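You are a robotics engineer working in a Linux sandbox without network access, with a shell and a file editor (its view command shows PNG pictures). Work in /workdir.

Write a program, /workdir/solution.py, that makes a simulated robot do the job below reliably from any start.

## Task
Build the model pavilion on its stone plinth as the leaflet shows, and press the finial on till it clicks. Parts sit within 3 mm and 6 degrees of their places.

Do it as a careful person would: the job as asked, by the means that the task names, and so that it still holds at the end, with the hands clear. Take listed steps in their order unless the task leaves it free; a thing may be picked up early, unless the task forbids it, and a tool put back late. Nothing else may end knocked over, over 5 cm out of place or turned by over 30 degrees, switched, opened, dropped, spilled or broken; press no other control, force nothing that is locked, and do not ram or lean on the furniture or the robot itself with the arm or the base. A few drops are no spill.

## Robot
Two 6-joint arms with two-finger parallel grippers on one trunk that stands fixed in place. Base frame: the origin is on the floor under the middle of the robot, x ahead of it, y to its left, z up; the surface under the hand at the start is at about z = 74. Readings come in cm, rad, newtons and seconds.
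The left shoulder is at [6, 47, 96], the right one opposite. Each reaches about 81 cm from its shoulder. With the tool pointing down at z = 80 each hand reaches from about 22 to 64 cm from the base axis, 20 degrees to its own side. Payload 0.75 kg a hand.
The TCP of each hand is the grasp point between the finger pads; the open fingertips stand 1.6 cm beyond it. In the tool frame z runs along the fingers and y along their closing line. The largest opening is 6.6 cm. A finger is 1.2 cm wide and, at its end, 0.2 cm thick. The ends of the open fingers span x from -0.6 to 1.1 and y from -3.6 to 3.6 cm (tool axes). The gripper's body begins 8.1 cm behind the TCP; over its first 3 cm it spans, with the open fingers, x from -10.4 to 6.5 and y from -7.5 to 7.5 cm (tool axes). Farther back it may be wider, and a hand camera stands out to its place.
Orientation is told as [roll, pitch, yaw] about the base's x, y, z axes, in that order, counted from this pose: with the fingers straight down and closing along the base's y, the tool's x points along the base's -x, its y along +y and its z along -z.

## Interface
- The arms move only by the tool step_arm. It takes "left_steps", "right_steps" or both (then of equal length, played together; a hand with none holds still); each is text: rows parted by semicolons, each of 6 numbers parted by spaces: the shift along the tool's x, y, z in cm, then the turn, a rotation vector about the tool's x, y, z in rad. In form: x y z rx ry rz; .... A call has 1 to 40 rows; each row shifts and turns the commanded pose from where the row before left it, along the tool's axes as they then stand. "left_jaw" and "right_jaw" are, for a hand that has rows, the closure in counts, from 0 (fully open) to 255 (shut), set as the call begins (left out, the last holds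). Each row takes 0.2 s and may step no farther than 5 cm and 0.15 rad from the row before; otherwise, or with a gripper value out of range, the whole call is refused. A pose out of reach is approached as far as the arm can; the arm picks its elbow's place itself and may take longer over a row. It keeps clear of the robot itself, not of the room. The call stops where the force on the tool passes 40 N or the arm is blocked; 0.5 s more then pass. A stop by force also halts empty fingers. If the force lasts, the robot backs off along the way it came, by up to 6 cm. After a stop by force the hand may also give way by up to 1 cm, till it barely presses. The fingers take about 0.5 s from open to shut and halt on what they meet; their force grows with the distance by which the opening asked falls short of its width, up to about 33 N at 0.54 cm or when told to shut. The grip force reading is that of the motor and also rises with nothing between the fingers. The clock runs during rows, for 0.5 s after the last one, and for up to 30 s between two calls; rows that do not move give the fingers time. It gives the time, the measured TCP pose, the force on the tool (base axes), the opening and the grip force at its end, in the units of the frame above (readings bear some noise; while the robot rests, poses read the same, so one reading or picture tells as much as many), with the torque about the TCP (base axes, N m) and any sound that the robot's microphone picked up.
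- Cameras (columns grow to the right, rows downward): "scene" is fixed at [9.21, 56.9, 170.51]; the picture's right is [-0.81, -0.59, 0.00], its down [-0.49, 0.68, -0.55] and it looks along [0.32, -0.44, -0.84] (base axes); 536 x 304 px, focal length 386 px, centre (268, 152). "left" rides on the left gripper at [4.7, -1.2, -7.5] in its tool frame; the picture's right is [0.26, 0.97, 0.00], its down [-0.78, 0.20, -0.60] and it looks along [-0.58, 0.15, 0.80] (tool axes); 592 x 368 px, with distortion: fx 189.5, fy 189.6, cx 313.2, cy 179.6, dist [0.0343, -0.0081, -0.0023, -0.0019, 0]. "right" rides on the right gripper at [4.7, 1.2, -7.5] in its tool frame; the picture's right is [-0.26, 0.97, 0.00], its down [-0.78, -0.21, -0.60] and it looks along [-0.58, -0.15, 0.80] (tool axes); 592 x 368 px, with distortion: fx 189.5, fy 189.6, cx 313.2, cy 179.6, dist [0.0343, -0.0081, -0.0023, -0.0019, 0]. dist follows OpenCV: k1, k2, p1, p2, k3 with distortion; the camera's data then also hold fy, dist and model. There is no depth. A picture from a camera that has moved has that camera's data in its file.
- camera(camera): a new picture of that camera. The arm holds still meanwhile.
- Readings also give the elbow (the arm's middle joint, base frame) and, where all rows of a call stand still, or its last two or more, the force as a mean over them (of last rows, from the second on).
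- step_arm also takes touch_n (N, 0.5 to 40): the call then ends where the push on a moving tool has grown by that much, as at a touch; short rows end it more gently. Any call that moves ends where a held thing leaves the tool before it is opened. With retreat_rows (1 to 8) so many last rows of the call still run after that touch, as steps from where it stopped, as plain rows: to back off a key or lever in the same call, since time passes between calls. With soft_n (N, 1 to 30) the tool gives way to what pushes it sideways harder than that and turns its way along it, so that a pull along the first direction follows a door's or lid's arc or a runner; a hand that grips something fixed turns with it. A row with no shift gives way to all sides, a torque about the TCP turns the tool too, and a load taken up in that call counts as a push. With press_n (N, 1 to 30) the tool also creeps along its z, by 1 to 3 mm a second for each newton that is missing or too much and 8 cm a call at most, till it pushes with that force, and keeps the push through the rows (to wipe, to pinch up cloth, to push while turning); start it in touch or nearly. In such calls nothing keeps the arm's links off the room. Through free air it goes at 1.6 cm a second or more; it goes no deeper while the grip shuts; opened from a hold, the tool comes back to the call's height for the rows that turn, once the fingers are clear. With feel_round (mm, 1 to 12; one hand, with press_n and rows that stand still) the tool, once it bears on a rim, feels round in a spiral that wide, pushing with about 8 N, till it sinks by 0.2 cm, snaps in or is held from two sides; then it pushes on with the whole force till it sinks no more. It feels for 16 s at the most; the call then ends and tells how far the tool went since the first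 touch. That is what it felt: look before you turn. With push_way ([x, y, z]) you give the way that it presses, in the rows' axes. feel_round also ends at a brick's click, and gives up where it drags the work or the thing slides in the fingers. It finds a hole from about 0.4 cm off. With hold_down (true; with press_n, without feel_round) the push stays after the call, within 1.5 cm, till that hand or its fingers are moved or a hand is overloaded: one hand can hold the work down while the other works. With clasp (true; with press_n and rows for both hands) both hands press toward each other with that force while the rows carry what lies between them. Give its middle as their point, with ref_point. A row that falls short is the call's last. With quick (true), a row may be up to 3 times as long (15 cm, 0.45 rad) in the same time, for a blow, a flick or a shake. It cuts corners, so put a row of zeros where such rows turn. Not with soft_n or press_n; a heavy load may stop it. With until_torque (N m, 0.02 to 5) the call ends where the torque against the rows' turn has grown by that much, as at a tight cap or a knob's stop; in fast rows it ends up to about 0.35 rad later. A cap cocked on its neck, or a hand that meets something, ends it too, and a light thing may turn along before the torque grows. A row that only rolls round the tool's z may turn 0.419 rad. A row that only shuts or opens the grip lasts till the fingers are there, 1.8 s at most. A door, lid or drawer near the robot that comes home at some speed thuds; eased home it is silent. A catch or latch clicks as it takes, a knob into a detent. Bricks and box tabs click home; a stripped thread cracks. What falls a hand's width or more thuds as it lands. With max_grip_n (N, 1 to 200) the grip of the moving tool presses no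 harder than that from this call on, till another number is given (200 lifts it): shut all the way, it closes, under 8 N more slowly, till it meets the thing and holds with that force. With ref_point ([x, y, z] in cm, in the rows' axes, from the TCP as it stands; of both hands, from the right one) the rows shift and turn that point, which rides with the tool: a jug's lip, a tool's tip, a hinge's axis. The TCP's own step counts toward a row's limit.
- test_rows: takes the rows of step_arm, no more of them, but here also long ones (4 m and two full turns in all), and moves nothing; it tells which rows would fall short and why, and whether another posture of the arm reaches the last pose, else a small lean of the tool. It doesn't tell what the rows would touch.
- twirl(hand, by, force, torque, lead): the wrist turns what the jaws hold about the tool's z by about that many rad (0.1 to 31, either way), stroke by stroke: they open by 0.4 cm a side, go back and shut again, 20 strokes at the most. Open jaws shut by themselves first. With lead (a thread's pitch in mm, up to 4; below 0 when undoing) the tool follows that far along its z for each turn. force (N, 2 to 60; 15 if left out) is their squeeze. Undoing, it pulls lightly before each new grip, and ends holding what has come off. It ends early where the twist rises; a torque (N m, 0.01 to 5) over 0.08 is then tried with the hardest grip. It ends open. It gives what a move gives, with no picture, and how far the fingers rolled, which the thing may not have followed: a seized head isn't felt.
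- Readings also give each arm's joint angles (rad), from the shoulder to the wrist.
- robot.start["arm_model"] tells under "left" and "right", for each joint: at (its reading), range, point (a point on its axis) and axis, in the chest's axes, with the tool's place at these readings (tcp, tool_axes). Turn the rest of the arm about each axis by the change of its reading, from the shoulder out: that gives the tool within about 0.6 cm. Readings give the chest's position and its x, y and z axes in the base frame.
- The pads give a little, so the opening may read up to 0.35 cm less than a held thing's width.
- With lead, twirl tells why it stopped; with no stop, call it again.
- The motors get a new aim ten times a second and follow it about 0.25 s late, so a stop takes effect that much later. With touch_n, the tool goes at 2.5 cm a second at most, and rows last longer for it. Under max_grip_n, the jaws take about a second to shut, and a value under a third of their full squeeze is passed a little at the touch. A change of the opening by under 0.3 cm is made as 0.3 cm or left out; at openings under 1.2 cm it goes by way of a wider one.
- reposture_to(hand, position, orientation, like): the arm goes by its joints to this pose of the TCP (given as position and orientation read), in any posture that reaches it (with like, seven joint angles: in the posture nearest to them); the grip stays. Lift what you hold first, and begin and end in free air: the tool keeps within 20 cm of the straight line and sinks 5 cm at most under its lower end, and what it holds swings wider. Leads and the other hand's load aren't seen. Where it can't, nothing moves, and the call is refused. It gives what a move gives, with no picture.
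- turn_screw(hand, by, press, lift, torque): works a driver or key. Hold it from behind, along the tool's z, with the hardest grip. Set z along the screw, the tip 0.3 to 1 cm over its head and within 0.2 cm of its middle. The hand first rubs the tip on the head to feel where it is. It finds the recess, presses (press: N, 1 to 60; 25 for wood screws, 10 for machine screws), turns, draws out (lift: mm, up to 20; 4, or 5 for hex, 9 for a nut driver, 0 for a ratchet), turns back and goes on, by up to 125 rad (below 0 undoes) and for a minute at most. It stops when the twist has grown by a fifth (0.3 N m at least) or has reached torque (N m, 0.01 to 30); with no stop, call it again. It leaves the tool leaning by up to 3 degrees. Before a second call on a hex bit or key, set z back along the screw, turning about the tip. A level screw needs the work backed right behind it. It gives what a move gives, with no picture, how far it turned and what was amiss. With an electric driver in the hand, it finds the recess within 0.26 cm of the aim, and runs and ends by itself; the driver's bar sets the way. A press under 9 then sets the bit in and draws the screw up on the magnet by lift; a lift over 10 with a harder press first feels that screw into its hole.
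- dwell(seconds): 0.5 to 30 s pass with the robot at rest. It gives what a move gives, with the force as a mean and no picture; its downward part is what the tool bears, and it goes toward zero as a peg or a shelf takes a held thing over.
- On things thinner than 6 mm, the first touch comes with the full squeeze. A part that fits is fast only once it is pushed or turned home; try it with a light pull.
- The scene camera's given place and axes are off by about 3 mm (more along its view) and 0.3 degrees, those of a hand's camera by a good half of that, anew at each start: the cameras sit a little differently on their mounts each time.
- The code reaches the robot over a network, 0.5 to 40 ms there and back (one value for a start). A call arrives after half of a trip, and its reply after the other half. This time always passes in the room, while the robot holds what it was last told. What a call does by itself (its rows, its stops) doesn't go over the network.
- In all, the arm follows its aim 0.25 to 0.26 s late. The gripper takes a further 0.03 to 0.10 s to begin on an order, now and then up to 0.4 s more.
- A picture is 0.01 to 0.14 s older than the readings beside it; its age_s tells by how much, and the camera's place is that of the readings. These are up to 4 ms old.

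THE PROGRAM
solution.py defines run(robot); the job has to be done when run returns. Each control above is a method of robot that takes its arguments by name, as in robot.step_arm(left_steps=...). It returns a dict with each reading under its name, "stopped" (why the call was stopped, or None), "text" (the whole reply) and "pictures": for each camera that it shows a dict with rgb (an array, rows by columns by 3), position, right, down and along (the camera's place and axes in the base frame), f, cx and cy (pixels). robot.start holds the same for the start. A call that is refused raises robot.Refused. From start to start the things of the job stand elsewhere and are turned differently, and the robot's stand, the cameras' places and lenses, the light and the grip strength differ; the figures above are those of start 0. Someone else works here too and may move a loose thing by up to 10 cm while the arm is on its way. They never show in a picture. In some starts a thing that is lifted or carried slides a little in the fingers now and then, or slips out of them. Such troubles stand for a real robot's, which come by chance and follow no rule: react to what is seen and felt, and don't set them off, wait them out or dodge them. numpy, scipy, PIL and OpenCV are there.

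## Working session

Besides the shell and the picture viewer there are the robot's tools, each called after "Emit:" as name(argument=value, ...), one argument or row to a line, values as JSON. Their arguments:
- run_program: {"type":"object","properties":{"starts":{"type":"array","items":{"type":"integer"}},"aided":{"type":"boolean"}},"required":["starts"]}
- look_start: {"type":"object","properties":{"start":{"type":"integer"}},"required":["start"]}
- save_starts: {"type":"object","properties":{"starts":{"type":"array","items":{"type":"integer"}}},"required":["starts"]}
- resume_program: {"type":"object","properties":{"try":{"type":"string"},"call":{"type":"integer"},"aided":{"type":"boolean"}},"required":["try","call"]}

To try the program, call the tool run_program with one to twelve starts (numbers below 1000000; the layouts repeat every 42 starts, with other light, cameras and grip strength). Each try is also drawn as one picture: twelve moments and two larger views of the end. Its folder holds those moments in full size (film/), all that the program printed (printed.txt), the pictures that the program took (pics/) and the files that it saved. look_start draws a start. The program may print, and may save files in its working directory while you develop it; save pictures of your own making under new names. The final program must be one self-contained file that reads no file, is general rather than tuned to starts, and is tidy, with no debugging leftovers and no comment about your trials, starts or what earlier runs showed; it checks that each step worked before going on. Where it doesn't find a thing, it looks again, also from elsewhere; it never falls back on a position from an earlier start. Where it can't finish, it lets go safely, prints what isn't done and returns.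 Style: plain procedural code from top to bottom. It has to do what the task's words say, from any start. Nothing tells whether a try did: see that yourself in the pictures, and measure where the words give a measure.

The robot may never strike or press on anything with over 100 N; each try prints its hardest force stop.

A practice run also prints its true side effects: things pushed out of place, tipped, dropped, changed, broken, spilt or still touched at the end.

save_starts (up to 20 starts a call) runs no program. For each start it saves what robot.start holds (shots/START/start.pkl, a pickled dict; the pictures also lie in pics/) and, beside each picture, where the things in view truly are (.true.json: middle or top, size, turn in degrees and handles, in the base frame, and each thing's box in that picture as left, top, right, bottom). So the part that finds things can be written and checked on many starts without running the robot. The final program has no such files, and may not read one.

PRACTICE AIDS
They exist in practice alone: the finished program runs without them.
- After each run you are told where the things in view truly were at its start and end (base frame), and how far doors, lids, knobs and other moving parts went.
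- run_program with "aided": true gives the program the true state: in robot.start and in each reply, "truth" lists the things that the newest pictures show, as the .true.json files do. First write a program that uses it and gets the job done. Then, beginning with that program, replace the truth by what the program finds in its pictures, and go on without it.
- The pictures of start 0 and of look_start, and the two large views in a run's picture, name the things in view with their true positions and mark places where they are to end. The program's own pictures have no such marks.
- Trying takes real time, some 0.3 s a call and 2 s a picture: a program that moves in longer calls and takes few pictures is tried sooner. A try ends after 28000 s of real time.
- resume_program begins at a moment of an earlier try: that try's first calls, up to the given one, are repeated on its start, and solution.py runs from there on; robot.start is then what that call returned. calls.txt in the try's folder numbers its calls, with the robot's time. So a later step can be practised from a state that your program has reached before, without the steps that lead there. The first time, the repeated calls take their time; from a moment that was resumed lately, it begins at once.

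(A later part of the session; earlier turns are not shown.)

```bash
cd /workdir && cat src/75_handling.py src/80_steps.py src/90_run.py
```

```text
# ---------------------------------------------------------------- handling

IN_HAND = np.diag([0.25, 0.25, 0.25, 0.06, 0.06, 0.06])
SEATED = np.diag([0.06, 0.06, 0.02, 0.004, 0.004, 0.012])
NEAR_SPANS = (14, 10, 7, 4, 3, 2, 2)


def measure(world, arms, groups, view_slack, spans=NEAR_SPANS):
    """Fits things to new views, and the arms' poses with them; tells how well each group agrees."""
    views = [look(world, arm) for arm in arms]
    before = [view['pose'] for view in views]
    fit(views, groups, world['things'], spans, view_slack)
    for arm, view, pose in zip(arms, views, before):
        arm['drift'] = view['pose'] @ inverse(pose) @ arm['drift']
        if arm['held']:
            arm['grip'] = inverse(tool_pose(arm)) @ arm['held']['pose']
    return [agreement(views, things[0], world['things']) for things, _ in groups]


def close_on(world, arm, part, grasp, opening):
    """Comes up to a part and grips it; backs off if the fingers are blocked or close on nothing."""
    there = (glide(world, arm, part['pose'] @ grasp @ shift(-2.5 * Z), 0.3, opening)
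             and glide(world, arm, part['pose'] @ grasp, 0.17))
    if there:
        play(world, arm, [], 5, 0)
        if arm['width'] > 0.5 * width_in(part['kind'], grasp) - 0.1:
            arm['held'], arm['grip'] = part, inverse(tool_pose(arm)) @ part['pose']
            arm['grip'][1, 3] = inverse(grasp)[1, 3]
            return True
    let_go(world, arm, opening)
    return False


def let_go(world, arm, opening):
    arm['held'] = None
    tool = tool_pose(arm)
    play(world, arm, [], 3, opening)
    glide(world, arm, shift(0.2 * Z) @ tool @ shift(-2 * Z), 1)
    glide(world, arm, shift(0.3 * Z) @ tool @ BACKED_OFF, 1)


def pick_up(world, plan):
    """Looks at a part from close by, grips it and lifts it."""
    arm, part, grasp = plan['arm'], plan['part'], plan['grasp']
    expected = part['pose']
    if not travel(world, arm, joints_for(arm, expected @ grasp @ BACKED_OFF), WIDE_OPEN):
        return False
    if measure(world, [arm], [([part], 0.5 * ON_TABLE)], VIEW_SLACK)[0] < 0.35:
        lose(world, part)
        return False
    if length(difference(part['pose'] @ grasp, expected @ grasp) * [1, 1, 1, 8, 8, 8]) > 2:
        return False
    if not close_on(world, arm, part, grasp, opening_for(part['kind'], grasp) + 2.5 * ('squared' in plan)):
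        return False
    if 'squared' in plan:
        arm['grip'] = inverse(plan['squared'])
    tool = tool_pose(arm)
    return glide(world, arm, shift(0.6 * Z) @ tool, 1) and glide(world, arm, shift(3 * Z) @ tool, 1)


def hand_over(world, giver, costs):
    """Passes a part to the other hand in the air; costs are those of the grasps that hand may take."""
    taker, part = other_arm(world, giver), giver['held']
    kind, things = part['kind'], [ROOM] + without(world['things'], part)
    order = costs.ravel().argsort()[:12]
    grasps = (symmetries(kind)[:, None] @ grasps_of(kind)).reshape(-1, 4, 4)[order]
    poses = shift(world['random'].uniform([world['front'] + 6, -15, 86], [48, 15, 102], (8000, 3)))
    poses[:, :3, :3] = Rotation.random(len(poses), world['random']).as_matrix()
    ease = hold_costs(giver, kind, poses, inverse(giver['grip']), things)
    ease += 0.03 * (poses[:, 2, 3] - 90) + 0.05 * np.maximum(world['front'] + 14 - poses[:, 0, 3], 0)
    poses, ease = poses[ease.argsort()[:400]], np.sort(ease)[:400]
    totals = (ease[:, None] + hold_costs(taker, kind, poses[:, None], grasps, things) + costs.ravel()[order]
              + ramp(-arm_room(giver, joints_for(giver, poses @ inverse(giver['grip'])), things), -5, -2)[:, None])
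    where, which = np.unravel_index(totals.argmin(), totals.shape)
    if np.isinf(totals.min()) or not travel(world, giver, joints_for(giver, poses[where] @ inverse(giver['grip']))):
        return False
    if not travel(world, taker, joints_for(taker, part['pose'] @ grasps[which] @ BACKED_OFF), WIDE_OPEN):
        return False
    if measure(world, [giver, taker], [([part], IN_HAND)], [0 * VIEW_SLACK, 2 * VIEW_SLACK])[0] < 0.35:
        return False
    if not giver['held'] or not close_on(world, taker, part, grasps[which], opening_for(kind, grasps[which])):
        return False
    let_go(world, giver, giver['width'] + 1.7)
    return True


def put_down(world, arm, pose):
    """Sets a held part on the table."""
    part, tool = arm['held'], pose @ inverse(arm['grip'])
    if not travel(world, arm, joints_for(arm, shift(3 * Z) @ tool)):
        return False
    for height in 0.7, -0.1:
        glide(world, arm, shift(height * Z) @ tool, 0.3)
    if arm['held']:
        let_go(world, arm, arm['width'] + 1.7)
        part['pose'] = pose
    return True


# ---------------------------------------------------------------- building

SEATS = {  # what a part sits on, how deep it goes in, how far its fit reaches out, and the leeway to the sides
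    'table': ('plinth', 0.8, 0, 0.06),
    'railing': ('plinth', 0.8, 4.2, 0.045),
    'column': ('plinth', 1.4, 0, 0.05),
    'beam': ('column', 1.3, 5.5, 0.08),
    'large roof': ('beam', 0.8, 4.6, 0.05),
    'lantern': ('large roof', 0.8, 2.1, 0.04),
    'small roof': ('lantern', 0.8, 1.7, 0.04),
    'finial': ('small roof', 0.9, 0, 0.05),
}
PLACES = [
    ('table', shift([1.6 * Z])),
    ('railing', spin(Z, QUARTER * np.array([0, 1, 3])) @ shift([0, BAY, 1.6])),
    ('column', shift(at_height(CORNERS, 1.0))),
    ('beam', shift([[0, y, 11.2] for y in (-BAY, BAY)])),
    ('beam', shift([[x, 0, 12.6] for x in (-BAY, BAY)]) @ spin(Z, QUARTER) @ OVERTURNED),
    ('large roof', shift([11.8 * Z])),
    ('lantern', shift([16.2 * Z])),
    ('small roof', shift([19.2 * Z])),
    ('finial', shift([23.7 * Z])),
]


def supports_of(world, kind, place):
    return [thing for thing in world['things'] if thing['kind'] == SEATS[kind][0] and 'place' in thing
            and length(thing['place'][:2, 3] - place[:2, 3]) < 9]


def goal_of(world, kind, place):
    """Where a part belongs, going by where the tops of its supports have been seen."""
    base = world['plinth']['pose']
    meant, seen = [], []
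    for thing in supports_of(world, kind, place):
        points = thing['shape']['points']
        top = points[points[:, 2] > points[:, 2].max() - 0.01]
        meant += list(carry(base @ thing['place'], top))
        seen += list(carry(thing['pose'], top))
    meant_middle, seen_middle = np.mean(meant, 0), np.mean(seen, 0)
    turn = np.angle(np.vdot((meant - meant_middle) @ [1, 1j, 0], (seen - seen_middle) @ [1, 1j, 0]))
    return shift(seen_middle) @ spin(Z, turn) @ shift(-meant_middle) @ base @ place


def offset_from(goal, part):
    """The step from a part to its goal; a round part may be turned any way."""
    if SEATS[part['kind']][2] == 0:
        goal = goal @ spin(Z, yaw_of(inverse(goal) @ part['pose']))
    return difference(goal, part['pose'])


def site_groups(world, part, place):
    supports = without(supports_of(world, part['kind'], place), world['plinth'])
    return [([part], IN_HAND), ([world['plinth']], 0 * SEATED)] + [([thing], SEATED) for thing in supports]


def watch(world, holder, place):
    """Brings the free hand's camera to where it best shows a held part over its place."""
    watcher, part = other_arm(world, holder), holder['held']
    groups = site_groups(world, part, place)
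    tool = goal_of(world, part['kind'], place) @ inverse(holder['grip'])
    things = surroundings(world, watcher) + arm_things(holder, joints_for(holder, tool))
    things += hand_things(tool @ BACKED_OFF, WIDE_OPEN)
    own = view_from(world, holder, holder['joints'])
    postures = np.vstack([vantages(world, watcher, part['pose'][:3, 3], near, 1.4 * near, things)[:14]
                          for near in (11, 15, 21, 29)])[:36]

    def doubt(joints):
        information = fit([dict(own), view_from(world, watcher, joints)], groups, world['things'], (0,), 4 * VIEW_SLACK)
        rows = np.zeros((6, len(information)))
        rows[:, :6 * len(groups)] = np.hstack([IN_HAND] + [-slack / max(len(groups) - 2, 1) for _, slack in groups[1:]])
        rows *= np.array([[1, 1, 0.5, 1, 1, SEATS[part['kind']][2]]]).T
        return np.trace(rows @ np.linalg.solve(information + np.eye(len(information)), rows.T))

    return any(travel(world, watcher, joints, WIDE_OPEN) for joints in sorted(postures, key=doubt)[:4])


def lower(world, arm, goal):
    """Lowers a held part in small steps, past the rim only in line with its goal, till it is down or blocked."""
    part = arm['held']
    _, depth, lever, leeway = SEATS[part['kind']]
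    free = {name: arm[name] for name in ('sag', 'lag', 'doubt')}
    waited = stalled = patience = 0
    for _ in range(36):
        miss = offset_from(goal, part)
        over, askew = -miss[2] - depth, abs(miss[5]) * lever
        allowed = leeway + 0.004 * waited
        step = miss * [0.8, 0.8, 0, 0.5, 0.5, 0.8]
        if not arm['held'] or over < 0.06 - depth or stalled >= (3 if over < 0.15 else 5):
            break
        if over > 0.15 and not stalled:
            free = {name: arm[name] for name in free}
        if over < -0.15:
            down = creep(world, arm, np.r_[0.4 * step[:2], -0.3, step[3:]], np.r_[1, 1, 1, 0, 0, 0])
        elif patience <= 0 or (askew > allowed and over > 0.1):
            down, patience, waited = False, 4, waited + 1
            if length(miss[:2]) > 0.3 or length(miss[3:5]) > 0.035:
                glide(world, arm, shift((depth + 0.6) * Z) @ nudged(part['pose'], miss) @ inverse(arm['grip']), 0.3)
            elif arm['held']:
                poise(world, arm, step, np.r_[1, 1, 0.1, 1, 1, lever])
                continue
            patience = 0
        elif np.hypot(length(miss[:2]), askew) < allowed + 0.15 * max(over - 0.15, 0) + 0.04 * (over < 0.05):
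            down = creep(world, arm, np.r_[step[:2], -0.17, step[3:]], np.r_[1, 1, 1, 0, 0, lever])
        else:
            down, patience, waited = False, patience - 1, waited + 1
            creep(world, arm, np.r_[step[:2], np.clip(0.25 - over, -0.17, 0.2), step[3:]],
                  np.r_[1, 1, 0.3 if over > 0.1 else 0.7, 0, 0, lever])
        note('  lower', miss * [10, 10, 10, 1000, 1000, 1000], down, stalled)
        stalled = stalled + 1 if down and offset_from(goal, part)[2] - miss[2] < 0.04 else 0
    arm.update(free)
    play(world, arm, [forward(arm['joints'] + arm['sag'])])


def press_home(world, arm):
    """Presses a held part straight down, ever harder, till it clicks or slides in the fingers."""
    part, trim = arm['held'], np.zeros(6)
    start = part['pose']
    for force in range(4, 35, 3):
        step = difference(start, part['pose'])
        note('  press', force, step * [10, 10, 10, 1000, 1000, 1000], world['clicked'])
        if world['clicked'] or not arm['held'] or step[2] > 1.0 or length(step[:2]) > 0.8:
            break
        effects = joint_effects(arm)
        turns, torques = np.linalg.solve(effects.T, step * [1, 1, 0, 1, 1, 1]), -force * effects[:, 2]
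        trim += 0.5 * turns
        if not play(world, arm, [forward(arm['joints'] + arm['sag'] + turns + trim + torques / STIFFNESS)], 1):
            break
    load = backward(arm['command']) - arm['joints'] - arm['sag']
    play(world, arm, forward(arm['joints'] + arm['sag'] + np.outer(np.linspace(0.8, 0, 5), load)))
    return world['clicked']


def height_over(goal, part):
    """How far the highest side of a part's fit stands over its goal."""
    miss = goal[:3, :3].T @ offset_from(goal, part)[3:]
    tilt = abs(miss[1]) if part['kind'] in ('railing', 'beam') else length(miss[:2])
    return part['pose'][2, 3] - goal[2, 3] + tilt * SEATS[part['kind']][2]


def seat(world, arm, place):
    """Puts a held part into its place, lets go and checks how it sits."""
    part, watcher = arm['held'], other_arm(world, arm)
    kind, depth = part['kind'], SEATS[part['kind']][1]

    def goal():
        return goal_of(world, kind, place)

    def over(height):
        return shift(height * Z) @ goal() @ inverse(arm['grip'])

    def sighted(spans):
        return measure(world, [arm, watcher], site_groups(world, part, place), 4 * VIEW_SLACK, spans)[0] > 0.3

    world['clicked'] = False
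    if not (travel(world, arm, joints_for(arm, over(depth + 2.5))) and glide(world, arm, over(depth + 1.3))
            and arm['held'] and watch(world, arm, place) and sighted(NEAR_SPANS)):
        return False
    for attempt in range(8):
        if length(offset_from(goal(), part) * [1, 1, 0, 8, 8, 8]) > 0.6:
            glide(world, arm, over(depth + 1.0), 0.3)
            sighted(NEAR_SPANS[2:])
        if not glide(world, arm, over(depth + 0.7), 0.3) or not arm['held']:
            return False
        lower(world, arm, shift(world['random'].normal(0, 0.015 * attempt, 3) * [1, 1, 0]) @ goal())
        if not arm['held'] or not sighted(NEAR_SPANS[1:]):
            return False
        note('  height', height_over(goal(), part), offset_from(goal(), part) * [10, 10, 10, 1000, 1000, 1000])
        if height_over(goal(), part) < (depth - 0.2 if kind == 'finial' else 0.35):
            break
        glide(world, arm, shift((depth + 0.7 + offset_from(goal(), part)[2]) * Z) @ tool_pose(arm))
    else:
        return False
    pressed = kind != 'finial' or press_home(world, arm)
    let_go(world, arm, arm['width'] + 1.7)
    if sighted(NEAR_SPANS[2:]) and pressed:
        miss = offset_from(goal(), part)
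        note('  seated', kind, miss * [10, 10, 10, 1000, 1000, 1000])
        if length(miss[:2]) < 0.3 and height_over(goal(), part) < 0.35 and length(miss[3:]) < 0.09:
            part.update(place=place, pose=nudged(part['pose'], miss * [0.6, 0.6, 0.6, 1, 1, 0.6]))
    return 'place' in part


def move_on(world, arm, place, plan):
    """Takes a held part one stage nearer its place: into it, to the other hand, or to a stop on the table."""
    part, grasp = arm['held'], inverse(arm['grip'])
    kind, things = part['kind'], [ROOM] + without(world['things'], part)
    placing = place_costs(arm, kind, goal_of(world, kind, place), grasp[None], things)[:, 0]
    passing = meeting_costs(kind, grasp) + plan['onward'][OTHER[arm['hand']]]
    stopping = hold_costs(arm, kind, plan['stops'][:, None] @ symmetries(kind), grasp, things) + plan['stop costs'][:, None]
    note('  move_on', placing.min(), passing.min(), stopping.min(initial=np.inf))
    if 'squared' in plan or stopping.min(initial=np.inf) < min(placing.min(), passing.min()):
        stop, turn = np.unravel_index(stopping.argmin(), stopping.shape)
        return put_down(world, arm, plan['stops'][stop] @ symmetries(kind)[turn])
    if passing.min() < placing.min():
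        return hand_over(world, arm, passing)
    return np.isfinite(placing.min()) and seat(world, arm, place @ symmetries(kind)[placing.argmin()])


def seek(world, part):
    """Looks for a lost part, first near where it was last and then all over the table."""
    kind, last = part['kind'], np.r_[middle_of(part)[:2], TABLE_Z]
    nearer = min(world['arms'].values(), key=lambda arm: length(last - SHOULDER[arm['hand']]))
    views = []
    for reach in 24, 200:
        views += views_around(world, nearer, last, 4, 22, 32) if reach < 30 else overview(world, 0.1)
        volume = colour_volume(views, around(last, reach, 8), world['things'])
        poses = proposals(volume, kind, RESTING[kind], world['things'], 4)
        thing, share = best_match(views, kind, poses, world['things'])
        if share > 0.45:
            world['things'].append(thing)
            return True
    return False


def fill(world, kind, place):
    """Gets a part of this kind into a place on the plinth."""
    for _ in range(8):
        while world['lost']:
            seek(world, world['lost'].pop())
        holders = [arm for arm in world['arms'].values() if arm['held']]
        if holders:
            part = holders[0]['held']
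            if not move_on(world, holders[0], place, plan):
                raise RuntimeError
            if 'place' in part:
                return True
            continue
        parts = [thing for thing in world['things'] if thing['kind'] == kind and 'place' not in thing]
        parts = [part for part in parts if part['pose'][2, 2] * place[2, 2] > 0.5] or parts
        if not parts:
            return False
        plan = plan_for(world, parts, goal_of(world, kind, place))
        if np.isinf(plan['cost']) and len(plan['stops']):
            plan.update(slanting_pick(world, parts))
        if np.isinf(plan['cost']):
            return False
        pick_up(world, plan)
    return False


# ---------------------------------------------------------------- the job

def make_world(robot):
    arms = {hand: {'hand': hand, 'errors': np.zeros(18), 'drift': np.eye(4), 'sag': np.zeros(6), 'held': None,
                   'lag': USUAL_LAG, 'doubt': (0.3 * USUAL_LAG[:, None, None]) ** 2 * np.eye(2),
                   'grip': None, 'fixed': False, 'lens': lens(robot.start['pictures'][hand])} for hand in HANDS}
    world = {'robot': robot, 'arms': arms, 'things': [], 'lost': [], 'clicked': False, 'random': np.random.default_rng(0)}
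    take_readings(world, robot.start)
    for arm in arms.values():
        arm['command'] = forward(arm['joints'])
    return world


def open_places(world):
    """The places still to be filled, in the leaflet's order and the far ones of each step first."""
    base = world['plinth']['pose']
    shoulder = min(SHOULDER.values(), key=lambda point: length(point - base[:3, 3]))
    return [(kind, place) for kind, places in PLACES
            for place in sorted(places, key=lambda place: -length((base @ place)[:3, 3] - shoulder))
            if not any(thing['kind'] == kind and 'place' in thing and length((thing['place'] - place)[:3, 3]) < 1
                       for thing in world['things'])]


def build(world):
    while open_places(world):
        if not fill(world, *open_places(world)[0]):
            break
    print('left:', len(open_places(world)))


def run(robot):
    world = make_world(robot)
    if survey(world, 0):
        world['plinth']['place'] = UPRIGHT
        build(world)
```

```bash
cd /workdir && cat dev/build.sh dev/x1.py dev/n.py dev/show.py dev/low.py dev/ed.py; cat dev/lab.py; ls runs | tail -5; ls runs/026* | head -30
```

```text
#!/bin/bash
# build.sh [extra files]: development build; build.sh final: clean build
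cd /workdir
if [ "$1" = final ]; then cat src/[0-9]*.py | sed -e :a -e '/^\n*$/{$d;N;ba' -e '}' > solution.py; else cat src/[0-9]*.py dev/tail.py "$@" > solution.py; fi
python3 -c "exec(open('solution.py').read())" && wc -l solution.py
for _n in 'press_home survey travel glide measure close_on let_go watch lower seek plan_for slanting_pick lose'.split(): _trace(_n)
for _n in 'fill pick_up hand_over put_down seat'.split(): _trace(_n,True)
import sys,pickle,glob,re
run,st=sys.argv[1:3]; a=int(sys.argv[3]) if len(sys.argv)>3 else 0; b=int(sys.argv[4]) if len(sys.argv)>4 else 10**9; pat=sys.argv[5] if len(sys.argv)>5 else '.'
L=pickle.load(open(glob.glob('/workdir/runs/%03d_start%s*/log.pkl'%(int(run),st) if st=='' else '/workdir/runs/%03d_start%s/log.pkl'%(int(run),st))[0],'rb'))
N=L[-1]['n']; a=a if a>=0 else N+a
for e in L:
    if a<=e['n']<=b:
        t=e['text'] if e['op']=='note' else 'STOP %s %s'%(e['reply'].get('stopped'),re.findall(r'.*(?:approached|sound|heard).*',e['reply']['text'])) if 'reply' in e and (e['reply'].get('stopped') or re.search('approached|sound|heard',e['reply']['text'])) else 'REFUSED '+e['op'] if 'kw' in e and 'reply' not in e else ''
        if t and (re.search(pat,t) or t[:4] in('STOP','REFU')): print(e['n'],re.sub(r'(\.\d\d)\d+',r'\1',re.sub(' +',' ',t)))
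"""show.py run start n... [kind] : overlays of the state after the fit that followed pictures n"""
exec(open('/workdir/dev/lab.py').read())
ims=[]; lab=[]; size=(360,270); cols=4; full=False; pre=False; kind=None; raw=False
for a in sys.argv[1:]:
    if ':' in a: L=log(*map(int,a.split(':'))); continue
    if a in('full','zoom'): full=a=='full'; continue
    if a in('pre','post'): pre=a=='pre'; continue
    if a=='raw': raw=not raw; continue
    if a=='big': size=(592,368); cols=2; continue
    if not a.isdigit(): kind=a.replace('_',' ') if a!='any' else None; continue
    k=[i for i,e in enumerate(L) if e['op']=='camera' and e['n']>=int(a)][0]; e=L[k]; v=view_of(e); w=e['world']
    m=[x for x in L[k:] if x['op']=='fit']
    part=None
    if m and m[0]['n']-e['n']<2:
        w2=dress(m[0]['world']); part=w['things'][m[0]['part']]
        if not pre: v=view_of(dict(e,world=w2)); w=w2; part=w['things'][m[0]['part']]
    if kind or not part:
        part=min([t for t in w['things'] if kind in(None,t['kind'])],key=lambda t:length(middle_of(t)-carry(v['pose'],np.array([[0,-3,10.]]))[0]))
    th=[part]+[t for t in without(w['things'],part) if full or length(middle_of(t)-middle_of(part))<t['shape']['radius']+4]
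    if full: im=overlay(v,[] if raw else th,w['things'],size,zoom=size[0]/592,at=carry(v['pose'],np.array([[-.9,.2,10.]])))
    else: im=overlay(v,[] if raw else th,w['things'],size,at=carry(part['pose'],part['shape']['points'])[:,None].repeat(2,1).reshape(-1,3)-np.tile([[0,0,0],[0,0,2.]],(len(part['shape']['points']),1)))
    ims.append(im); lab.append('%d %s'%(e['n'],v['hand'][0]))
mont(ims,min(cols,len(ims)),labels=lab)
exec(open('/workdir/dev/lab.py').read())
run,st,a,b=map(int,sys.argv[1:5]); L=log(run,st); prev=None; txt=''
import re
for e in L:
    if e['op']=='note' and e['text'].startswith('  lower'): txt=' '.join('%5.1f'%float(x) if i<3 else '%3.0f'%float(x) for i,x in enumerate(re.findall(r'-?\d+\.?\d*(?:e-?\d+)?',e['text'])[:6]))
    if e['op']=='camera' and a<=e['n']<=b: print('pic')
    if e['op']=='step_arm':
        h='left' if 'left_steps' in e['kw'] else 'right'; q=read_joints(e['reply'],h)
        if a<=e['n']<=b:
            d=difference(e['cmd'][h],prev['cmd'][h])*MM; m=difference(forward(q),forward(read_joints(prev['reply'],h)))*MM
            print(e['n'],'%-30s'%txt,'|c',' '.join('%4.1f'%x for x in d[:3]),'%2.0f'%length(d[3:]),'|m',' '.join('%4.1f'%x for x in m[:3]),'|lead',' '.join('%3.0f'%x for x in 1000*(backward(e['cmd'][h])-q)))
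        prev=e; txt=''
def rep(path,a,b,n=1):
    path='/workdir/src/'+[f for f in __import__('os').listdir('/workdir/src') if f.startswith(str(path))][0]
    s=open(path).read(); assert s.count(a)==n,(path,s.count(a),a[:60]); open(path,'w').write(s.replace(a,b))
def fn(path,name,b):
    """replace a whole top-level function"""
    import re
    path='/workdir/src/'+[f for f in __import__('os').listdir('/workdir/src') if f.startswith(str(path))][0]
    s=open(path).read(); m=re.search(r'^def %s\(.*?\n\n\n'%name,s,re.S|re.M); assert m,name
    open(path,'w').write(s[:m.start()]+(b.strip('\n')+'\n\n\n' if b.strip() else '')+s[m.end():])
import os; os.environ["OPENBLAS_NUM_THREADS"]=os.environ["OMP_NUM_THREADS"]="1"
import sys,glob,pickle,time,os
sys.path.insert(0,'/workdir/dev')
from mont import *
for f in sorted(glob.glob('/workdir/src/[0-9]*.py')): exec(compile(open(f).read(),f,'exec'))
np.set_printoptions(linewidth=200,suppress=True,precision=3)
def read_joints(r,h):
    T=shift(np.array(r[h+'_position'])-SHOULDER[h]); T[:3,:3]=Rotation.from_euler('xyz',r[h+'_orientation']).as_matrix()@np.diag([-1.,1,-1])
    return backward(T)
X14=pickle.load(open('/workdir/dev/X14.pkl','rb'))
def oldview(r):
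    h=r['cam']; p=pic(r); arm={'hand':h,'errors':X14[h],'joints':read_joints(r['read'],h),'lens':lens(p),'drift':np.eye(4)}
    v=make_view(p,tool_pose(arm)@camera_mount(h,X14[h]),finger_mask(arm,r['read'][h+'_width'])); v['rgb']=p['rgb']; v['arm']=arm; v['blockers']=[]
    return v
def overlay(v,things,scene=None,size=(440,330),match=True,zoom=None,at=None):
    scene=scene or things
    rgb=(255*(v['light']/65535)**(1/2.2)).astype(np.uint8)
    P,ok=project(v,carry(things[0]['pose'],things[0]['shape']['points']) if at is None else at)
    P=np.clip(P,0,v['size']); lo,hi=P.min(0)-8,P.max(0)+8; c=(lo+hi)/2; k=zoom or min(7,(np.array(size)/(hi-lo)).min())
    o=np.array(size)/2-k*c
    im=cv2.warpAffine(rgb,np.c_[k*np.eye(2),o],size,flags=cv2.INTER_CUBIC)
    for t in things:
        e=outline(v,t,scene); off,s=match_edges(v,e,3)
        for p,b,r,d,g in zip(e['pixels'],e['border'],e['rim'],off,s):
            col=((0,255,255) if b or r else (60,60,255)) if g and abs(d)<1 else ((255,0,255) if b or r else (160,160,160))
            cv2.circle(im,tuple((16*(k*p+o)).astype(int)),16,col,-1,cv2.LINE_AA,4)
    return im
def ray(v,uv):
    K=np.array([[v['focal'][0],0,v['centre'][0]],[0,v['focal'][1],v['centre'][1]],[0,0,1]])
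    n=cv2.undistortPoints(np.array(uv,float).reshape(-1,1,2),K,v['distortion']).ravel()
    return unit(v['pose'][:3,:3]@np.r_[n,1])
def tri(obs):
    A=0;b=0
    for v,uv in obs:
        d=ray(v,uv); M=np.eye(3)-np.outer(d,d); A=A+M; b=b+M@v['pose'][:3,3]
    return np.linalg.solve(A,b)
def measure(views,build,par,poses,extra=(),slack=(.3,.3,.02,.002,.002,.05),its=6,sd=0.3,vs=(.04,.04,.04,.002,.002,.002)):
    """joint fit of shape parameters, poses and views"""
    names=list(par); x=np.array([par[n] for n in names],float); x0=x.copy()
    things=[{'shape':build(**par),'pose':p} for p in poses]; scene=things+list(extra)
    fit(views,[([t],np.diag(slack)) for t in things],scene,(10,6,4),vs)
    n=len(x); N=n+6*len(things)+6*len(views); tot=np.zeros(N)
    from scipy.spatial import cKDTree
    for it in range(its):
        span=[6,4,3,3,2,2,2,2,2,2][it]; sh=build(**dict(zip(names,x)))
        for t in things: t['shape']=sh
        D=[]
        key=lambda E:np.c_[E[:,:3],E[:,6:9]+E[:,9:12]]
        for k in range(n):
            E2=build(**dict(zip(names,x+1e-3*np.eye(n)[k])))['edges']; d,i=cKDTree(key(E2)).query(key(sh['edges']))
            D.append(np.where((d<0.02)[:,None],(E2[i,:3]-sh['edges'][:,:3])/1e-3,0))
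        D=np.array(D); Js=[];ms=[]
        for vi,v in enumerate(views):
            for ti,t in enumerate(things):
                e=outline(v,t,scene); off,s=match_edges(v,e,span); P=e['points'][s]
                pull=np.stack([((project(v,P+0.001*a)[0]-e['pixels'][s])*e['normals'][s]).sum(1)/0.001 for a in np.eye(3)],1)
                J=np.zeros((len(P),N)); J[:,:n]=np.einsum('kij,ij->ik',D[:,e['index'][s]]@t['pose'][:3,:3].T,pull)*sd
                J[:,n+6*ti:n+6*ti+6]=np.c_[pull,np.cross(P-t['pose'][:3,3],pull)]*slack
                o=n+6*len(things)+6*vi; J[:,o:o+6]=-np.c_[pull,np.cross(P-v['pose'][:3,3],pull)]*vs
                Js.append(J);ms.append(off[s])
        sp=.15+.15*span; J=np.vstack(Js)/sp; m=np.concatenate(ms)/sp; st=np.zeros(N)
        for soft in (6,3,2,2):
            w=1/(1+((m-J@st)/soft)**2); H=(J.T*w)@J+np.eye(N); st=np.linalg.solve(H,(J.T*w)@m-tot)
        tot+=st; x=x+st[:n]*sd
        for ti,t in enumerate(things): t['pose']=nudged(t['pose'],st[n+6*ti:n+6*ti+6]*slack)
        for vi,v in enumerate(views): o=n+6*len(things)+6*vi; v['pose']=nudged(v['pose'],st[o:o+6]*vs)
    er=np.sqrt(np.diag(np.linalg.inv(H)))[:n]*sd
    print(', '.join('%s=%.3f(%.3f)'%a for a in zip(names,x,er)),'med px %.2f'%(np.median(abs(m-J@st))*sp),'agree',[round(float(agreement(views,t,scene)),2) for t in things],things[0]['pose'][:3,3])
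    return things
def place_at(x,y,z,yaw): return shift([x,y,z])@spin(Z,np.radians(yaw))

def dress(o,seen=None):
    seen=set() if seen is None else seen
    if id(o) in seen: return o
    if isinstance(o,dict):
        seen.add(id(o))
        for v in list(o.values()): dress(v,seen)
        if 'kind' in o and 'pose' in o: o['shape']=SHAPES[o['kind']]
    elif isinstance(o,(list,tuple)):
        for v in o: dress(v,seen)
    return o
def log(run,start='*'):
    return pickle.load(open(glob.glob('/workdir/runs/%03d_start%s/log.pkl'%(run,start))[0],'rb'))
def rgb_of(e): return cv2.imdecode(e['reply']['pictures'][e['kw']['camera']]['rgb'],1)
def view_of(e,world=None):
    w=dress(e['world']); h=e['kw']['camera']; p=dict(e['reply']['pictures'][h],rgb=rgb_of(e))
    if world:
        for k in HANDS: w['arms'][k]['errors']=world['arms'][k]['errors']
    class R:
        def camera(s,camera): return {'pictures':{h:p}}
    v=look(dict(w,robot=R()),w['arms'][h]); v['rgb']=p['rgb']; v['n']=e['n']; return v
def shots(L): return [e for e in L if e['op']=='camera']
def notes(L,a=0,b=1e9):
    for e in L:
        if e['op']=='note' and a<=e['n']<=b: print(e['n'],e['text'])
def note(*a): print(*a)
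def resurvey(L,G):
    """runs survey again on logged pictures"""
    S=shots(L); w=dress(pickle.loads(pickle.dumps(S[0]['world']))); w['things']=[]
    S=[e for e in S if len(e['world']['things'])<3][:20]
    V=[view_of(e,w) for e in S]; first=[v for v,e in zip(V,S) if not e['world']['things']]
    keep={k:G[k] for k in ('overview','views_around','park')}
    G['overview']=lambda *a:list(first); G['park']=lambda *a:None
    G['views_around']=lambda w,arm,*a:[v for v in V[len(first):] if v['hand']==arm['hand']]
    ok=survey(w,0); G.update(keep)
    return ok,w,V
G=globals()
def eul(T): return Rotation.from_matrix(T[:3,:3]).as_euler('xyz',True)
def surveyed(st):
    w,V=dress(pickle.load(open('/workdir/dev/sv%d.pkl'%st,'rb')))
    for v in V:
        n=colours_in(v)
        v.update(light=n['light'],maps=n['maps'],blind=v['blind'])
    return w,V
SV=[14,3,11,31,38,35,22]
def layout(st): 
    w=dress(pickle.load(open('/workdir/dev/layouts.pkl','rb'))[st])
    for a in w['arms'].values(): a['joints']=DRAWN_IN.copy()
    w['front']=min(carry(t['pose'],t['shape']['points'])[:,0].min() for t in w['things'])
    return w
if os.path.exists('/workdir/pics/a.png'): os.remove('/workdir/pics/a.png')
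def replay(L,n,spans=NEAR_SPANS,place=None,show=True):
    """the two-view site measurement whose first picture is call n"""
    S=[e for e in shots(L) if e['n']>=n][:2]; w=dress(pickle.loads(pickle.dumps(S[1]['world'])))
    V=[view_of(dict(e,world=w)) for e in S]; part=w['arms'][V[0]['hand']]['held']
    place=[e for e in L if e['op']=='snap' and e['name']=='seat' and e['n']<=n][-1]['state'][1][1]
    g=site_groups(w,part,place); p0=part['pose']; v0=[v['pose'] for v in V]
    fit(V,g,w['things'],spans,4*VIEW_SLACK)
    print(n,'part',difference(part['pose'],p0)*MM,'views',[difference(v['pose'],a)*MM for v,a in zip(V,v0)],[[round(float(agreement([v],t[0],w['things'])),2) for v in V] for t,_ in g],'miss',offset_from(goal_of(w,part['kind'],place),part)*MM)
    return w,V,part,g
MM=np.array([10,10,10,1000,1000,1000])
026_start37
026_start4
026_start5
026_start6
026_start8
runs/026_start0:
calls.txt
film
film.png
log.pkl
pics
printed.txt
solution.py

runs/026_start11:
calls.txt
film
film.png
log.pkl
pics
printed.txt
solution.py

runs/026_start3:
calls.txt
film
film.png
log.pkl
pics
printed.txt
solution.py

runs/026_start37:
calls.txt
film
```

```bash
cd /workdir && cat dev/tail.py; python3 dev/n.py 26 0 0 9999 'fill|seat|seek|lose|hand_over|put_down|height'; df -h /workdir | tail -1; du -sh runs
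```

```text
# ================= development harness
import pickle as _pk, time as _time, traceback as _tb, copy as _copy, zlib as _zl, base64 as _b64
_LOG=[]; _W=[None]; _N=[0]
def _strip(o,memo=None):
    memo={} if memo is None else memo
    if id(o) in memo: return memo[id(o)]
    if isinstance(o,dict):
        d=memo[id(o)]={}
        for k,v in o.items():
            if k not in ('shape','robot','light','maps','blind'): d[k]=_strip(v,memo)
        return d
    if isinstance(o,(list,tuple)): return type(o)(_strip(v,memo) for v in o)
    return _copy.deepcopy(o)
def _dress(o,seen=None):
    seen=set() if seen is None else seen
    if id(o) in seen: return o
    if isinstance(o,dict):
        seen.add(id(o))
        for v in list(o.values()): _dress(v,seen)
        if 'kind' in o and 'pose' in o: o['shape']=SHAPES[o['kind']]
    elif isinstance(o,(list,tuple)):
        for v in o: _dress(v,seen)
    return o
def note(*a):
    _LOG.append({'op':'note','n':_N[0],'text':' '.join(np.array2string(np.asarray(x),precision=3,suppress_small=True,max_line_width=200) if isinstance(x,(np.ndarray,float,np.floating)) else str(x) for x in a)})
class _Spy:
    def __init__(s,r): s.r=r; s.start=r.start; s.Refused=r.Refused
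    def __getattr__(s,name):
        def f(**kw):
            _N[0]+=1; e={'op':name,'kw':kw,'n':_N[0],'cpu':_time.process_time()}; _LOG.append(e)
            r=getattr(s.r,name)(**kw); e['reply']=q=dict(r)
            if r.get('pictures'): q['pictures']={k:dict(p,rgb=cv2.imencode('.png',p['rgb'])[1]) for k,p in r['pictures'].items()}
            w=_W[0]
            if w:
                if name=='camera': e['world']=_strip(w)
                e['cmd']={h:a['command'].copy() for h,a in w['arms'].items()}
            return r
        return f
_mk=make_world
def make_world(robot):
    _W[0]=_mk(robot); return _W[0]
def _brief(x):
    if isinstance(x,dict) and 'cost' in x: return 'plan(%.2f %s %s)'%(x['cost'],_brief(x.get('arm')),_brief(x.get('part')))
    if isinstance(x,dict): return x.get('kind') and '%s@%s'%(x['kind'],x['pose'][:3,3].round(1) if 'pose' in x else '') or x.get('hand') or ('' if 'arms' in x else '{}')
    if isinstance(x,tuple): return '('+' '.join(_brief(v) for v in x)+')'
    if isinstance(x,(float,np.floating)): return '%.2f'%x
    if isinstance(x,np.ndarray): return str(x.round(2)) if x.size<7 else '.'
    if isinstance(x,list): return str(np.round(x,2)) if x and isinstance(x[0],float) else '[%d]'%len(x)
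    return str(x)
def _trace(name,snap=False):
    f=globals().get(name)
    if f is None: return
    def g(*a,**k):
        if snap and _W[0]: _LOG.append({'op':'snap','name':name,'n':_N[0],'state':_strip((_W[0],a[1:]))})
        n=_N[0]; t=_time.process_time(); r=f(*a,**k); note('%s[%d]'%(name,n),*[b for b in map(_brief,a) if len(b)>1 and name!='measure'],'->',_brief(r),'%.1fs'%(_time.process_time()-t)); return r
    globals()[name]=g
_measure=measure
def measure(world,arms,groups,*a):
    r=_measure(world,arms,groups,*a); _LOG.append({'op':'fit','n':_N[0],'world':_strip(world),'part':([i for i,t in enumerate(world['things']) if t is groups[0][0][0]]+[0])[0]}); return r
def _resume(robot,blob):
    w,a=_dress(_pk.loads(_zl.decompress(_b64.b64decode(blob)))); w['robot']=robot; _W[0]=w; return w,a
_run=globals().get('run')
def run(robot):
    t=_time.time()
    try: (globals().get('trial') or _run)(_Spy(robot))
    except Exception as x: print(repr(x),_tb.extract_tb(x.__traceback__)[-1][1:3]); note(" < ".join("%s:%d"%(f.name,f.lineno) for f in _tb.extract_tb(x.__traceback__)[::-1]),repr(x))
    if _W[0]: _LOG.append({'op':'snap','name':'end','n':_N[0],'state':_strip((_W[0],()))})
    print('calls',_N[0],'pictures',sum(e['op']=='camera' for e in _LOG),'cpu %.0f real %.0f'%(_time.process_time(),_time.time()-t))
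    _pk.dump(_LOG,open('log.pkl','wb'))
73 close_on[70] left table@[74.1 30.7 74. ] 5.40 -> True 0.0s
99  height -0.04 [ -0.75 -0.37 0.48 -10.94 -5.46 -0.02]
104  seated table [-0.52 0.72 -0.06 4.69 5.42 -0.01]
104 seat[75] left -> True 3.1s
104 fill[67] table -> True 4.4s
115 close_on[109] left railing@[35.6 22.8 75. ] 2.20 -> True 0.0s
137  height 0.72 [ 0.59 -1.03 -7.01 -29.88 -8.93 -7.69]
169  height 0.96 [-1.64 2.41 -8.89 12.55 19.45 23.80]
197  height 0.79 [ 0.85 0.67 -7.75 -3.26 -4.22 -4.60]
222  height 0.04 [-0.60 1.60 -0.33 18.63 4.79 16.5 ]
227  seated railing [ 0.73 -0.76 0.07 -15.15 -1.07 -7.93]
227 seat[117] left -> True 4.8s
227 fill[104] railing -> True 6.1s
236 close_on[232] left railing@[35.9 27.3 75. ] 2.20 -> True 0.0s
265  height 0.03 [-0.13 0.62 0.06 9.17 6.96 -5.88]
270  seated railing [ -0.93 -0.56 -0.23 3.94 26.87 -13.57]
270 seat[238] left -> True 2.9s
270 fill[227] railing -> True 4.0s
278 close_on[275] left railing@[36.3 31.8 75. ] 2.20 -> True 0.0s
306  height 0.09 [ 0.65 0.30 0.10 23.41 -21.21 -4.56]
311  seated railing [ -0.06 -0.04 0.11 -14.08 -8.77 -0.33 ]
311 seat[280] left -> True 2.5s
311 fill[270] railing -> True 3.6s
321 close_on[316] left column@[40. 42.1 74.5] 3.20 -> True 0.0s
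349  height 0.03 [ 0.06 -0.15 -0.36 1.26 -1.88 0.00]
355  seated column [ 0.01 0.06 -0.09 4.91 -1.58 0.00]
355 seat[323] left -> True 3.4s
355 fill[311] column -> True 6.1s
366 close_on[360] left column@[39.4 36.7 74.5] 3.20 -> True 0.0s
403  height 0.07 [ -0.34 -0.42 -0.75 -50.44 -8.57 0.59]
408  seated column [-0.20 -0.24 -0.39 6.65 -0.51 0.00]
408 seat[368] left -> True 3.5s
408 fill[355] column -> True 5.9s
416 close_on[413] left column@[33.7 37.4 74.5] 3.20 -> True 0.0s
444  height 0.49 [ -0.16 0.14 -4.90 -9.54 -21.76 -0.00]
467  height 0.49 [ -0.16 -0.26 -4.92 -21.41 -29.90 -0.13]
502  height 0.35 [ -0.01 0.41 -3.54 10.57 -66.87 1.02]
539  height -0.15 [ -0.25 1.62 1.49 49.86 -23.05 0.06]
545  seated column [ 0.07 0.08 0.07 -1.87 -15.11 0.02]
545 seat[418] left -> True 4.5s
545 fill[408] column -> True 6.5s
554 close_on[550] left column@[34.1 42.8 74.5] 3.20 -> True 0.0s
587  height 0.11 [ -0.08 -0.31 -1.10 -21.65 -30.47 -0.34]
592  seated column [ 0.27 -0.50 0.01 -4.21 -9.40 -0.02]
592 seat[556] left -> True 3.1s
592 fill[545] column -> True 4.8s
600 close_on[597] left beam@[49.1 30.7 74. ] 3.20 -> True 0.0s
626  height 0.13 [-0.14 -0.77 -1.17 3.98 -0.13 -8.52]
631  seated beam [-0.05 -0.54 -0.09 -0.54 24.31 -7.81]
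631 seat[602] left -> True 2.9s
631 fill[592] beam -> True 4.1s
639 close_on[636] left beam@[55.4 11.6 74. ] 3.20 -> True 0.0s
667  height 0.12 [-0.31 1.20 -0.69 -9.78 2.08 -3.01]
672  seated beam [-0.47 0.76 -0.15 -0.49 1.92 1.44]
672 seat[641] left -> True 4.0s
672 fill[631] beam -> True 5.0s
680 close_on[677] left beam@[52.5 31.7 75.4] 3.20 -> True 0.0s
706  height 0.66 [-1.36 1.27 -6.38 -6.76 -5.67 -8.05]
723  height 1.44 [ -0.73 -0.20 -14.29 17.15 4.40 5.49]
747  height 1.16 [ -0.54 2.93 -9.26 15.71 45.45 -23.22]
764  height 0.80 [ -1.64 0.89 -7.00 51.06 -13.42 10.92]
792  height 1.44 [ -1.67 1.29 -12.60 -29.30 30.83 14.27]
809  height 0.04 [-1.18 -0.34 -0.22 14.11 6.10 -4.43 ]
814  seated beam [ -0.93 -0.16 0.12 -10.91 -4.02 -3.68]
814 seat[682] left -> True 8.2s
814 fill[672] beam -> True 9.1s
827 close_on[819] left beam@[60.5 30.2 75.4] 3.20 -> True 0.1s
858  height 0.80 [-1.27 1.07 -7.36 5.25 13.42 1.83]
878  height 0.84 [-2.73 1.37 -7.87 6.75 11.08 6.09]
897  height 0.82 [-2.55 3.10 -7.64 19.29 13.61 9.33]
922  height 1.38 [ -2.38 0.81 -13.77 17.80 3.51 0.81]
937  height 0.04 [ 0.30 0.64 -0.19 -6.29 -5.19 12.52]
942  seated beam [ 0.34 0.09 0.05 -17.69 -2.96 0.53]
942 seat[829] left -> True 7.1s
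942 fill[814] beam -> True 8.3s
947 lose[947] large roof@[ 52.1 -22.6 74. ] -> None 0.0s
959 seek[947] large roof@[ 52.1 -22.6 74. ] -> True 3.1s
966 close_on[963] right large roof@[ 54.5 -30.8 74. ] 6.60 -> True 0.0s
1002  height 0.23 [-2.70 -3.56 -2.23 -1.01 2.11 10.91]
1007  seated large roof [ 2.13 -0.09 -1.08 -0.88 0.92 1.53 ]
1007 seat[968] right -> True 6.7s
1007 fill[942] large roof -> True 11.8s
1016 close_on[1012] right lantern@[ 29.4 -39.5 74. ] 5.80 -> True 0.0s
1050  height 0.00 [ 0.13 -0.05 0.12 -4.18 -5.27 19.20]
1055  seated lantern [ 0.03 -0.07 0.27 -10.31 -1.63 14.53]
1055 seat[1018] right -> True 4.2s
1055 fill[1007] lantern -> True 5.4s
1065 close_on[1060] right small roof@[ 33.5 -23.3 74. ] 3.95 -> True 0.0s
1097  height 0.88 [ 0.05 -0.17 -8.66 -4.67 -12.39 7.26]
1138  height 0.90 [ 0.14 0.18 -8.98 0.42 -3.41 4.29]
1153  height 0.91 [ -0.61 -0.21 -8.86 -13.56 7.7 0.47]
1190  height 1.00 [-2.08 -1.54 -9.98 -4.31 -1.10 12.72]
1219  height 0.99 [ 0.71 0.15 -9.72 -11.05 -5.89 11.02]
1262  height 0.96 [ -2.95 -1.48 -9.32 -19.93 1.41 0.92]
1283  height 0.99 [ -2.95 -3.17 -9.48 -25.88 -6.79 -0.81]
1325  height 0.97 [ 2.16 1.63 -9.01 -31.90 31.66 -7.35]
1327 seat[1067] right -> False 9.5s
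1327 fill:1562 < g:1672 < build:1604 < run:1613 < run:1682 RuntimeError()
/dev/vda        252G  3.5G   78G   5% /
1.7G	runs
```

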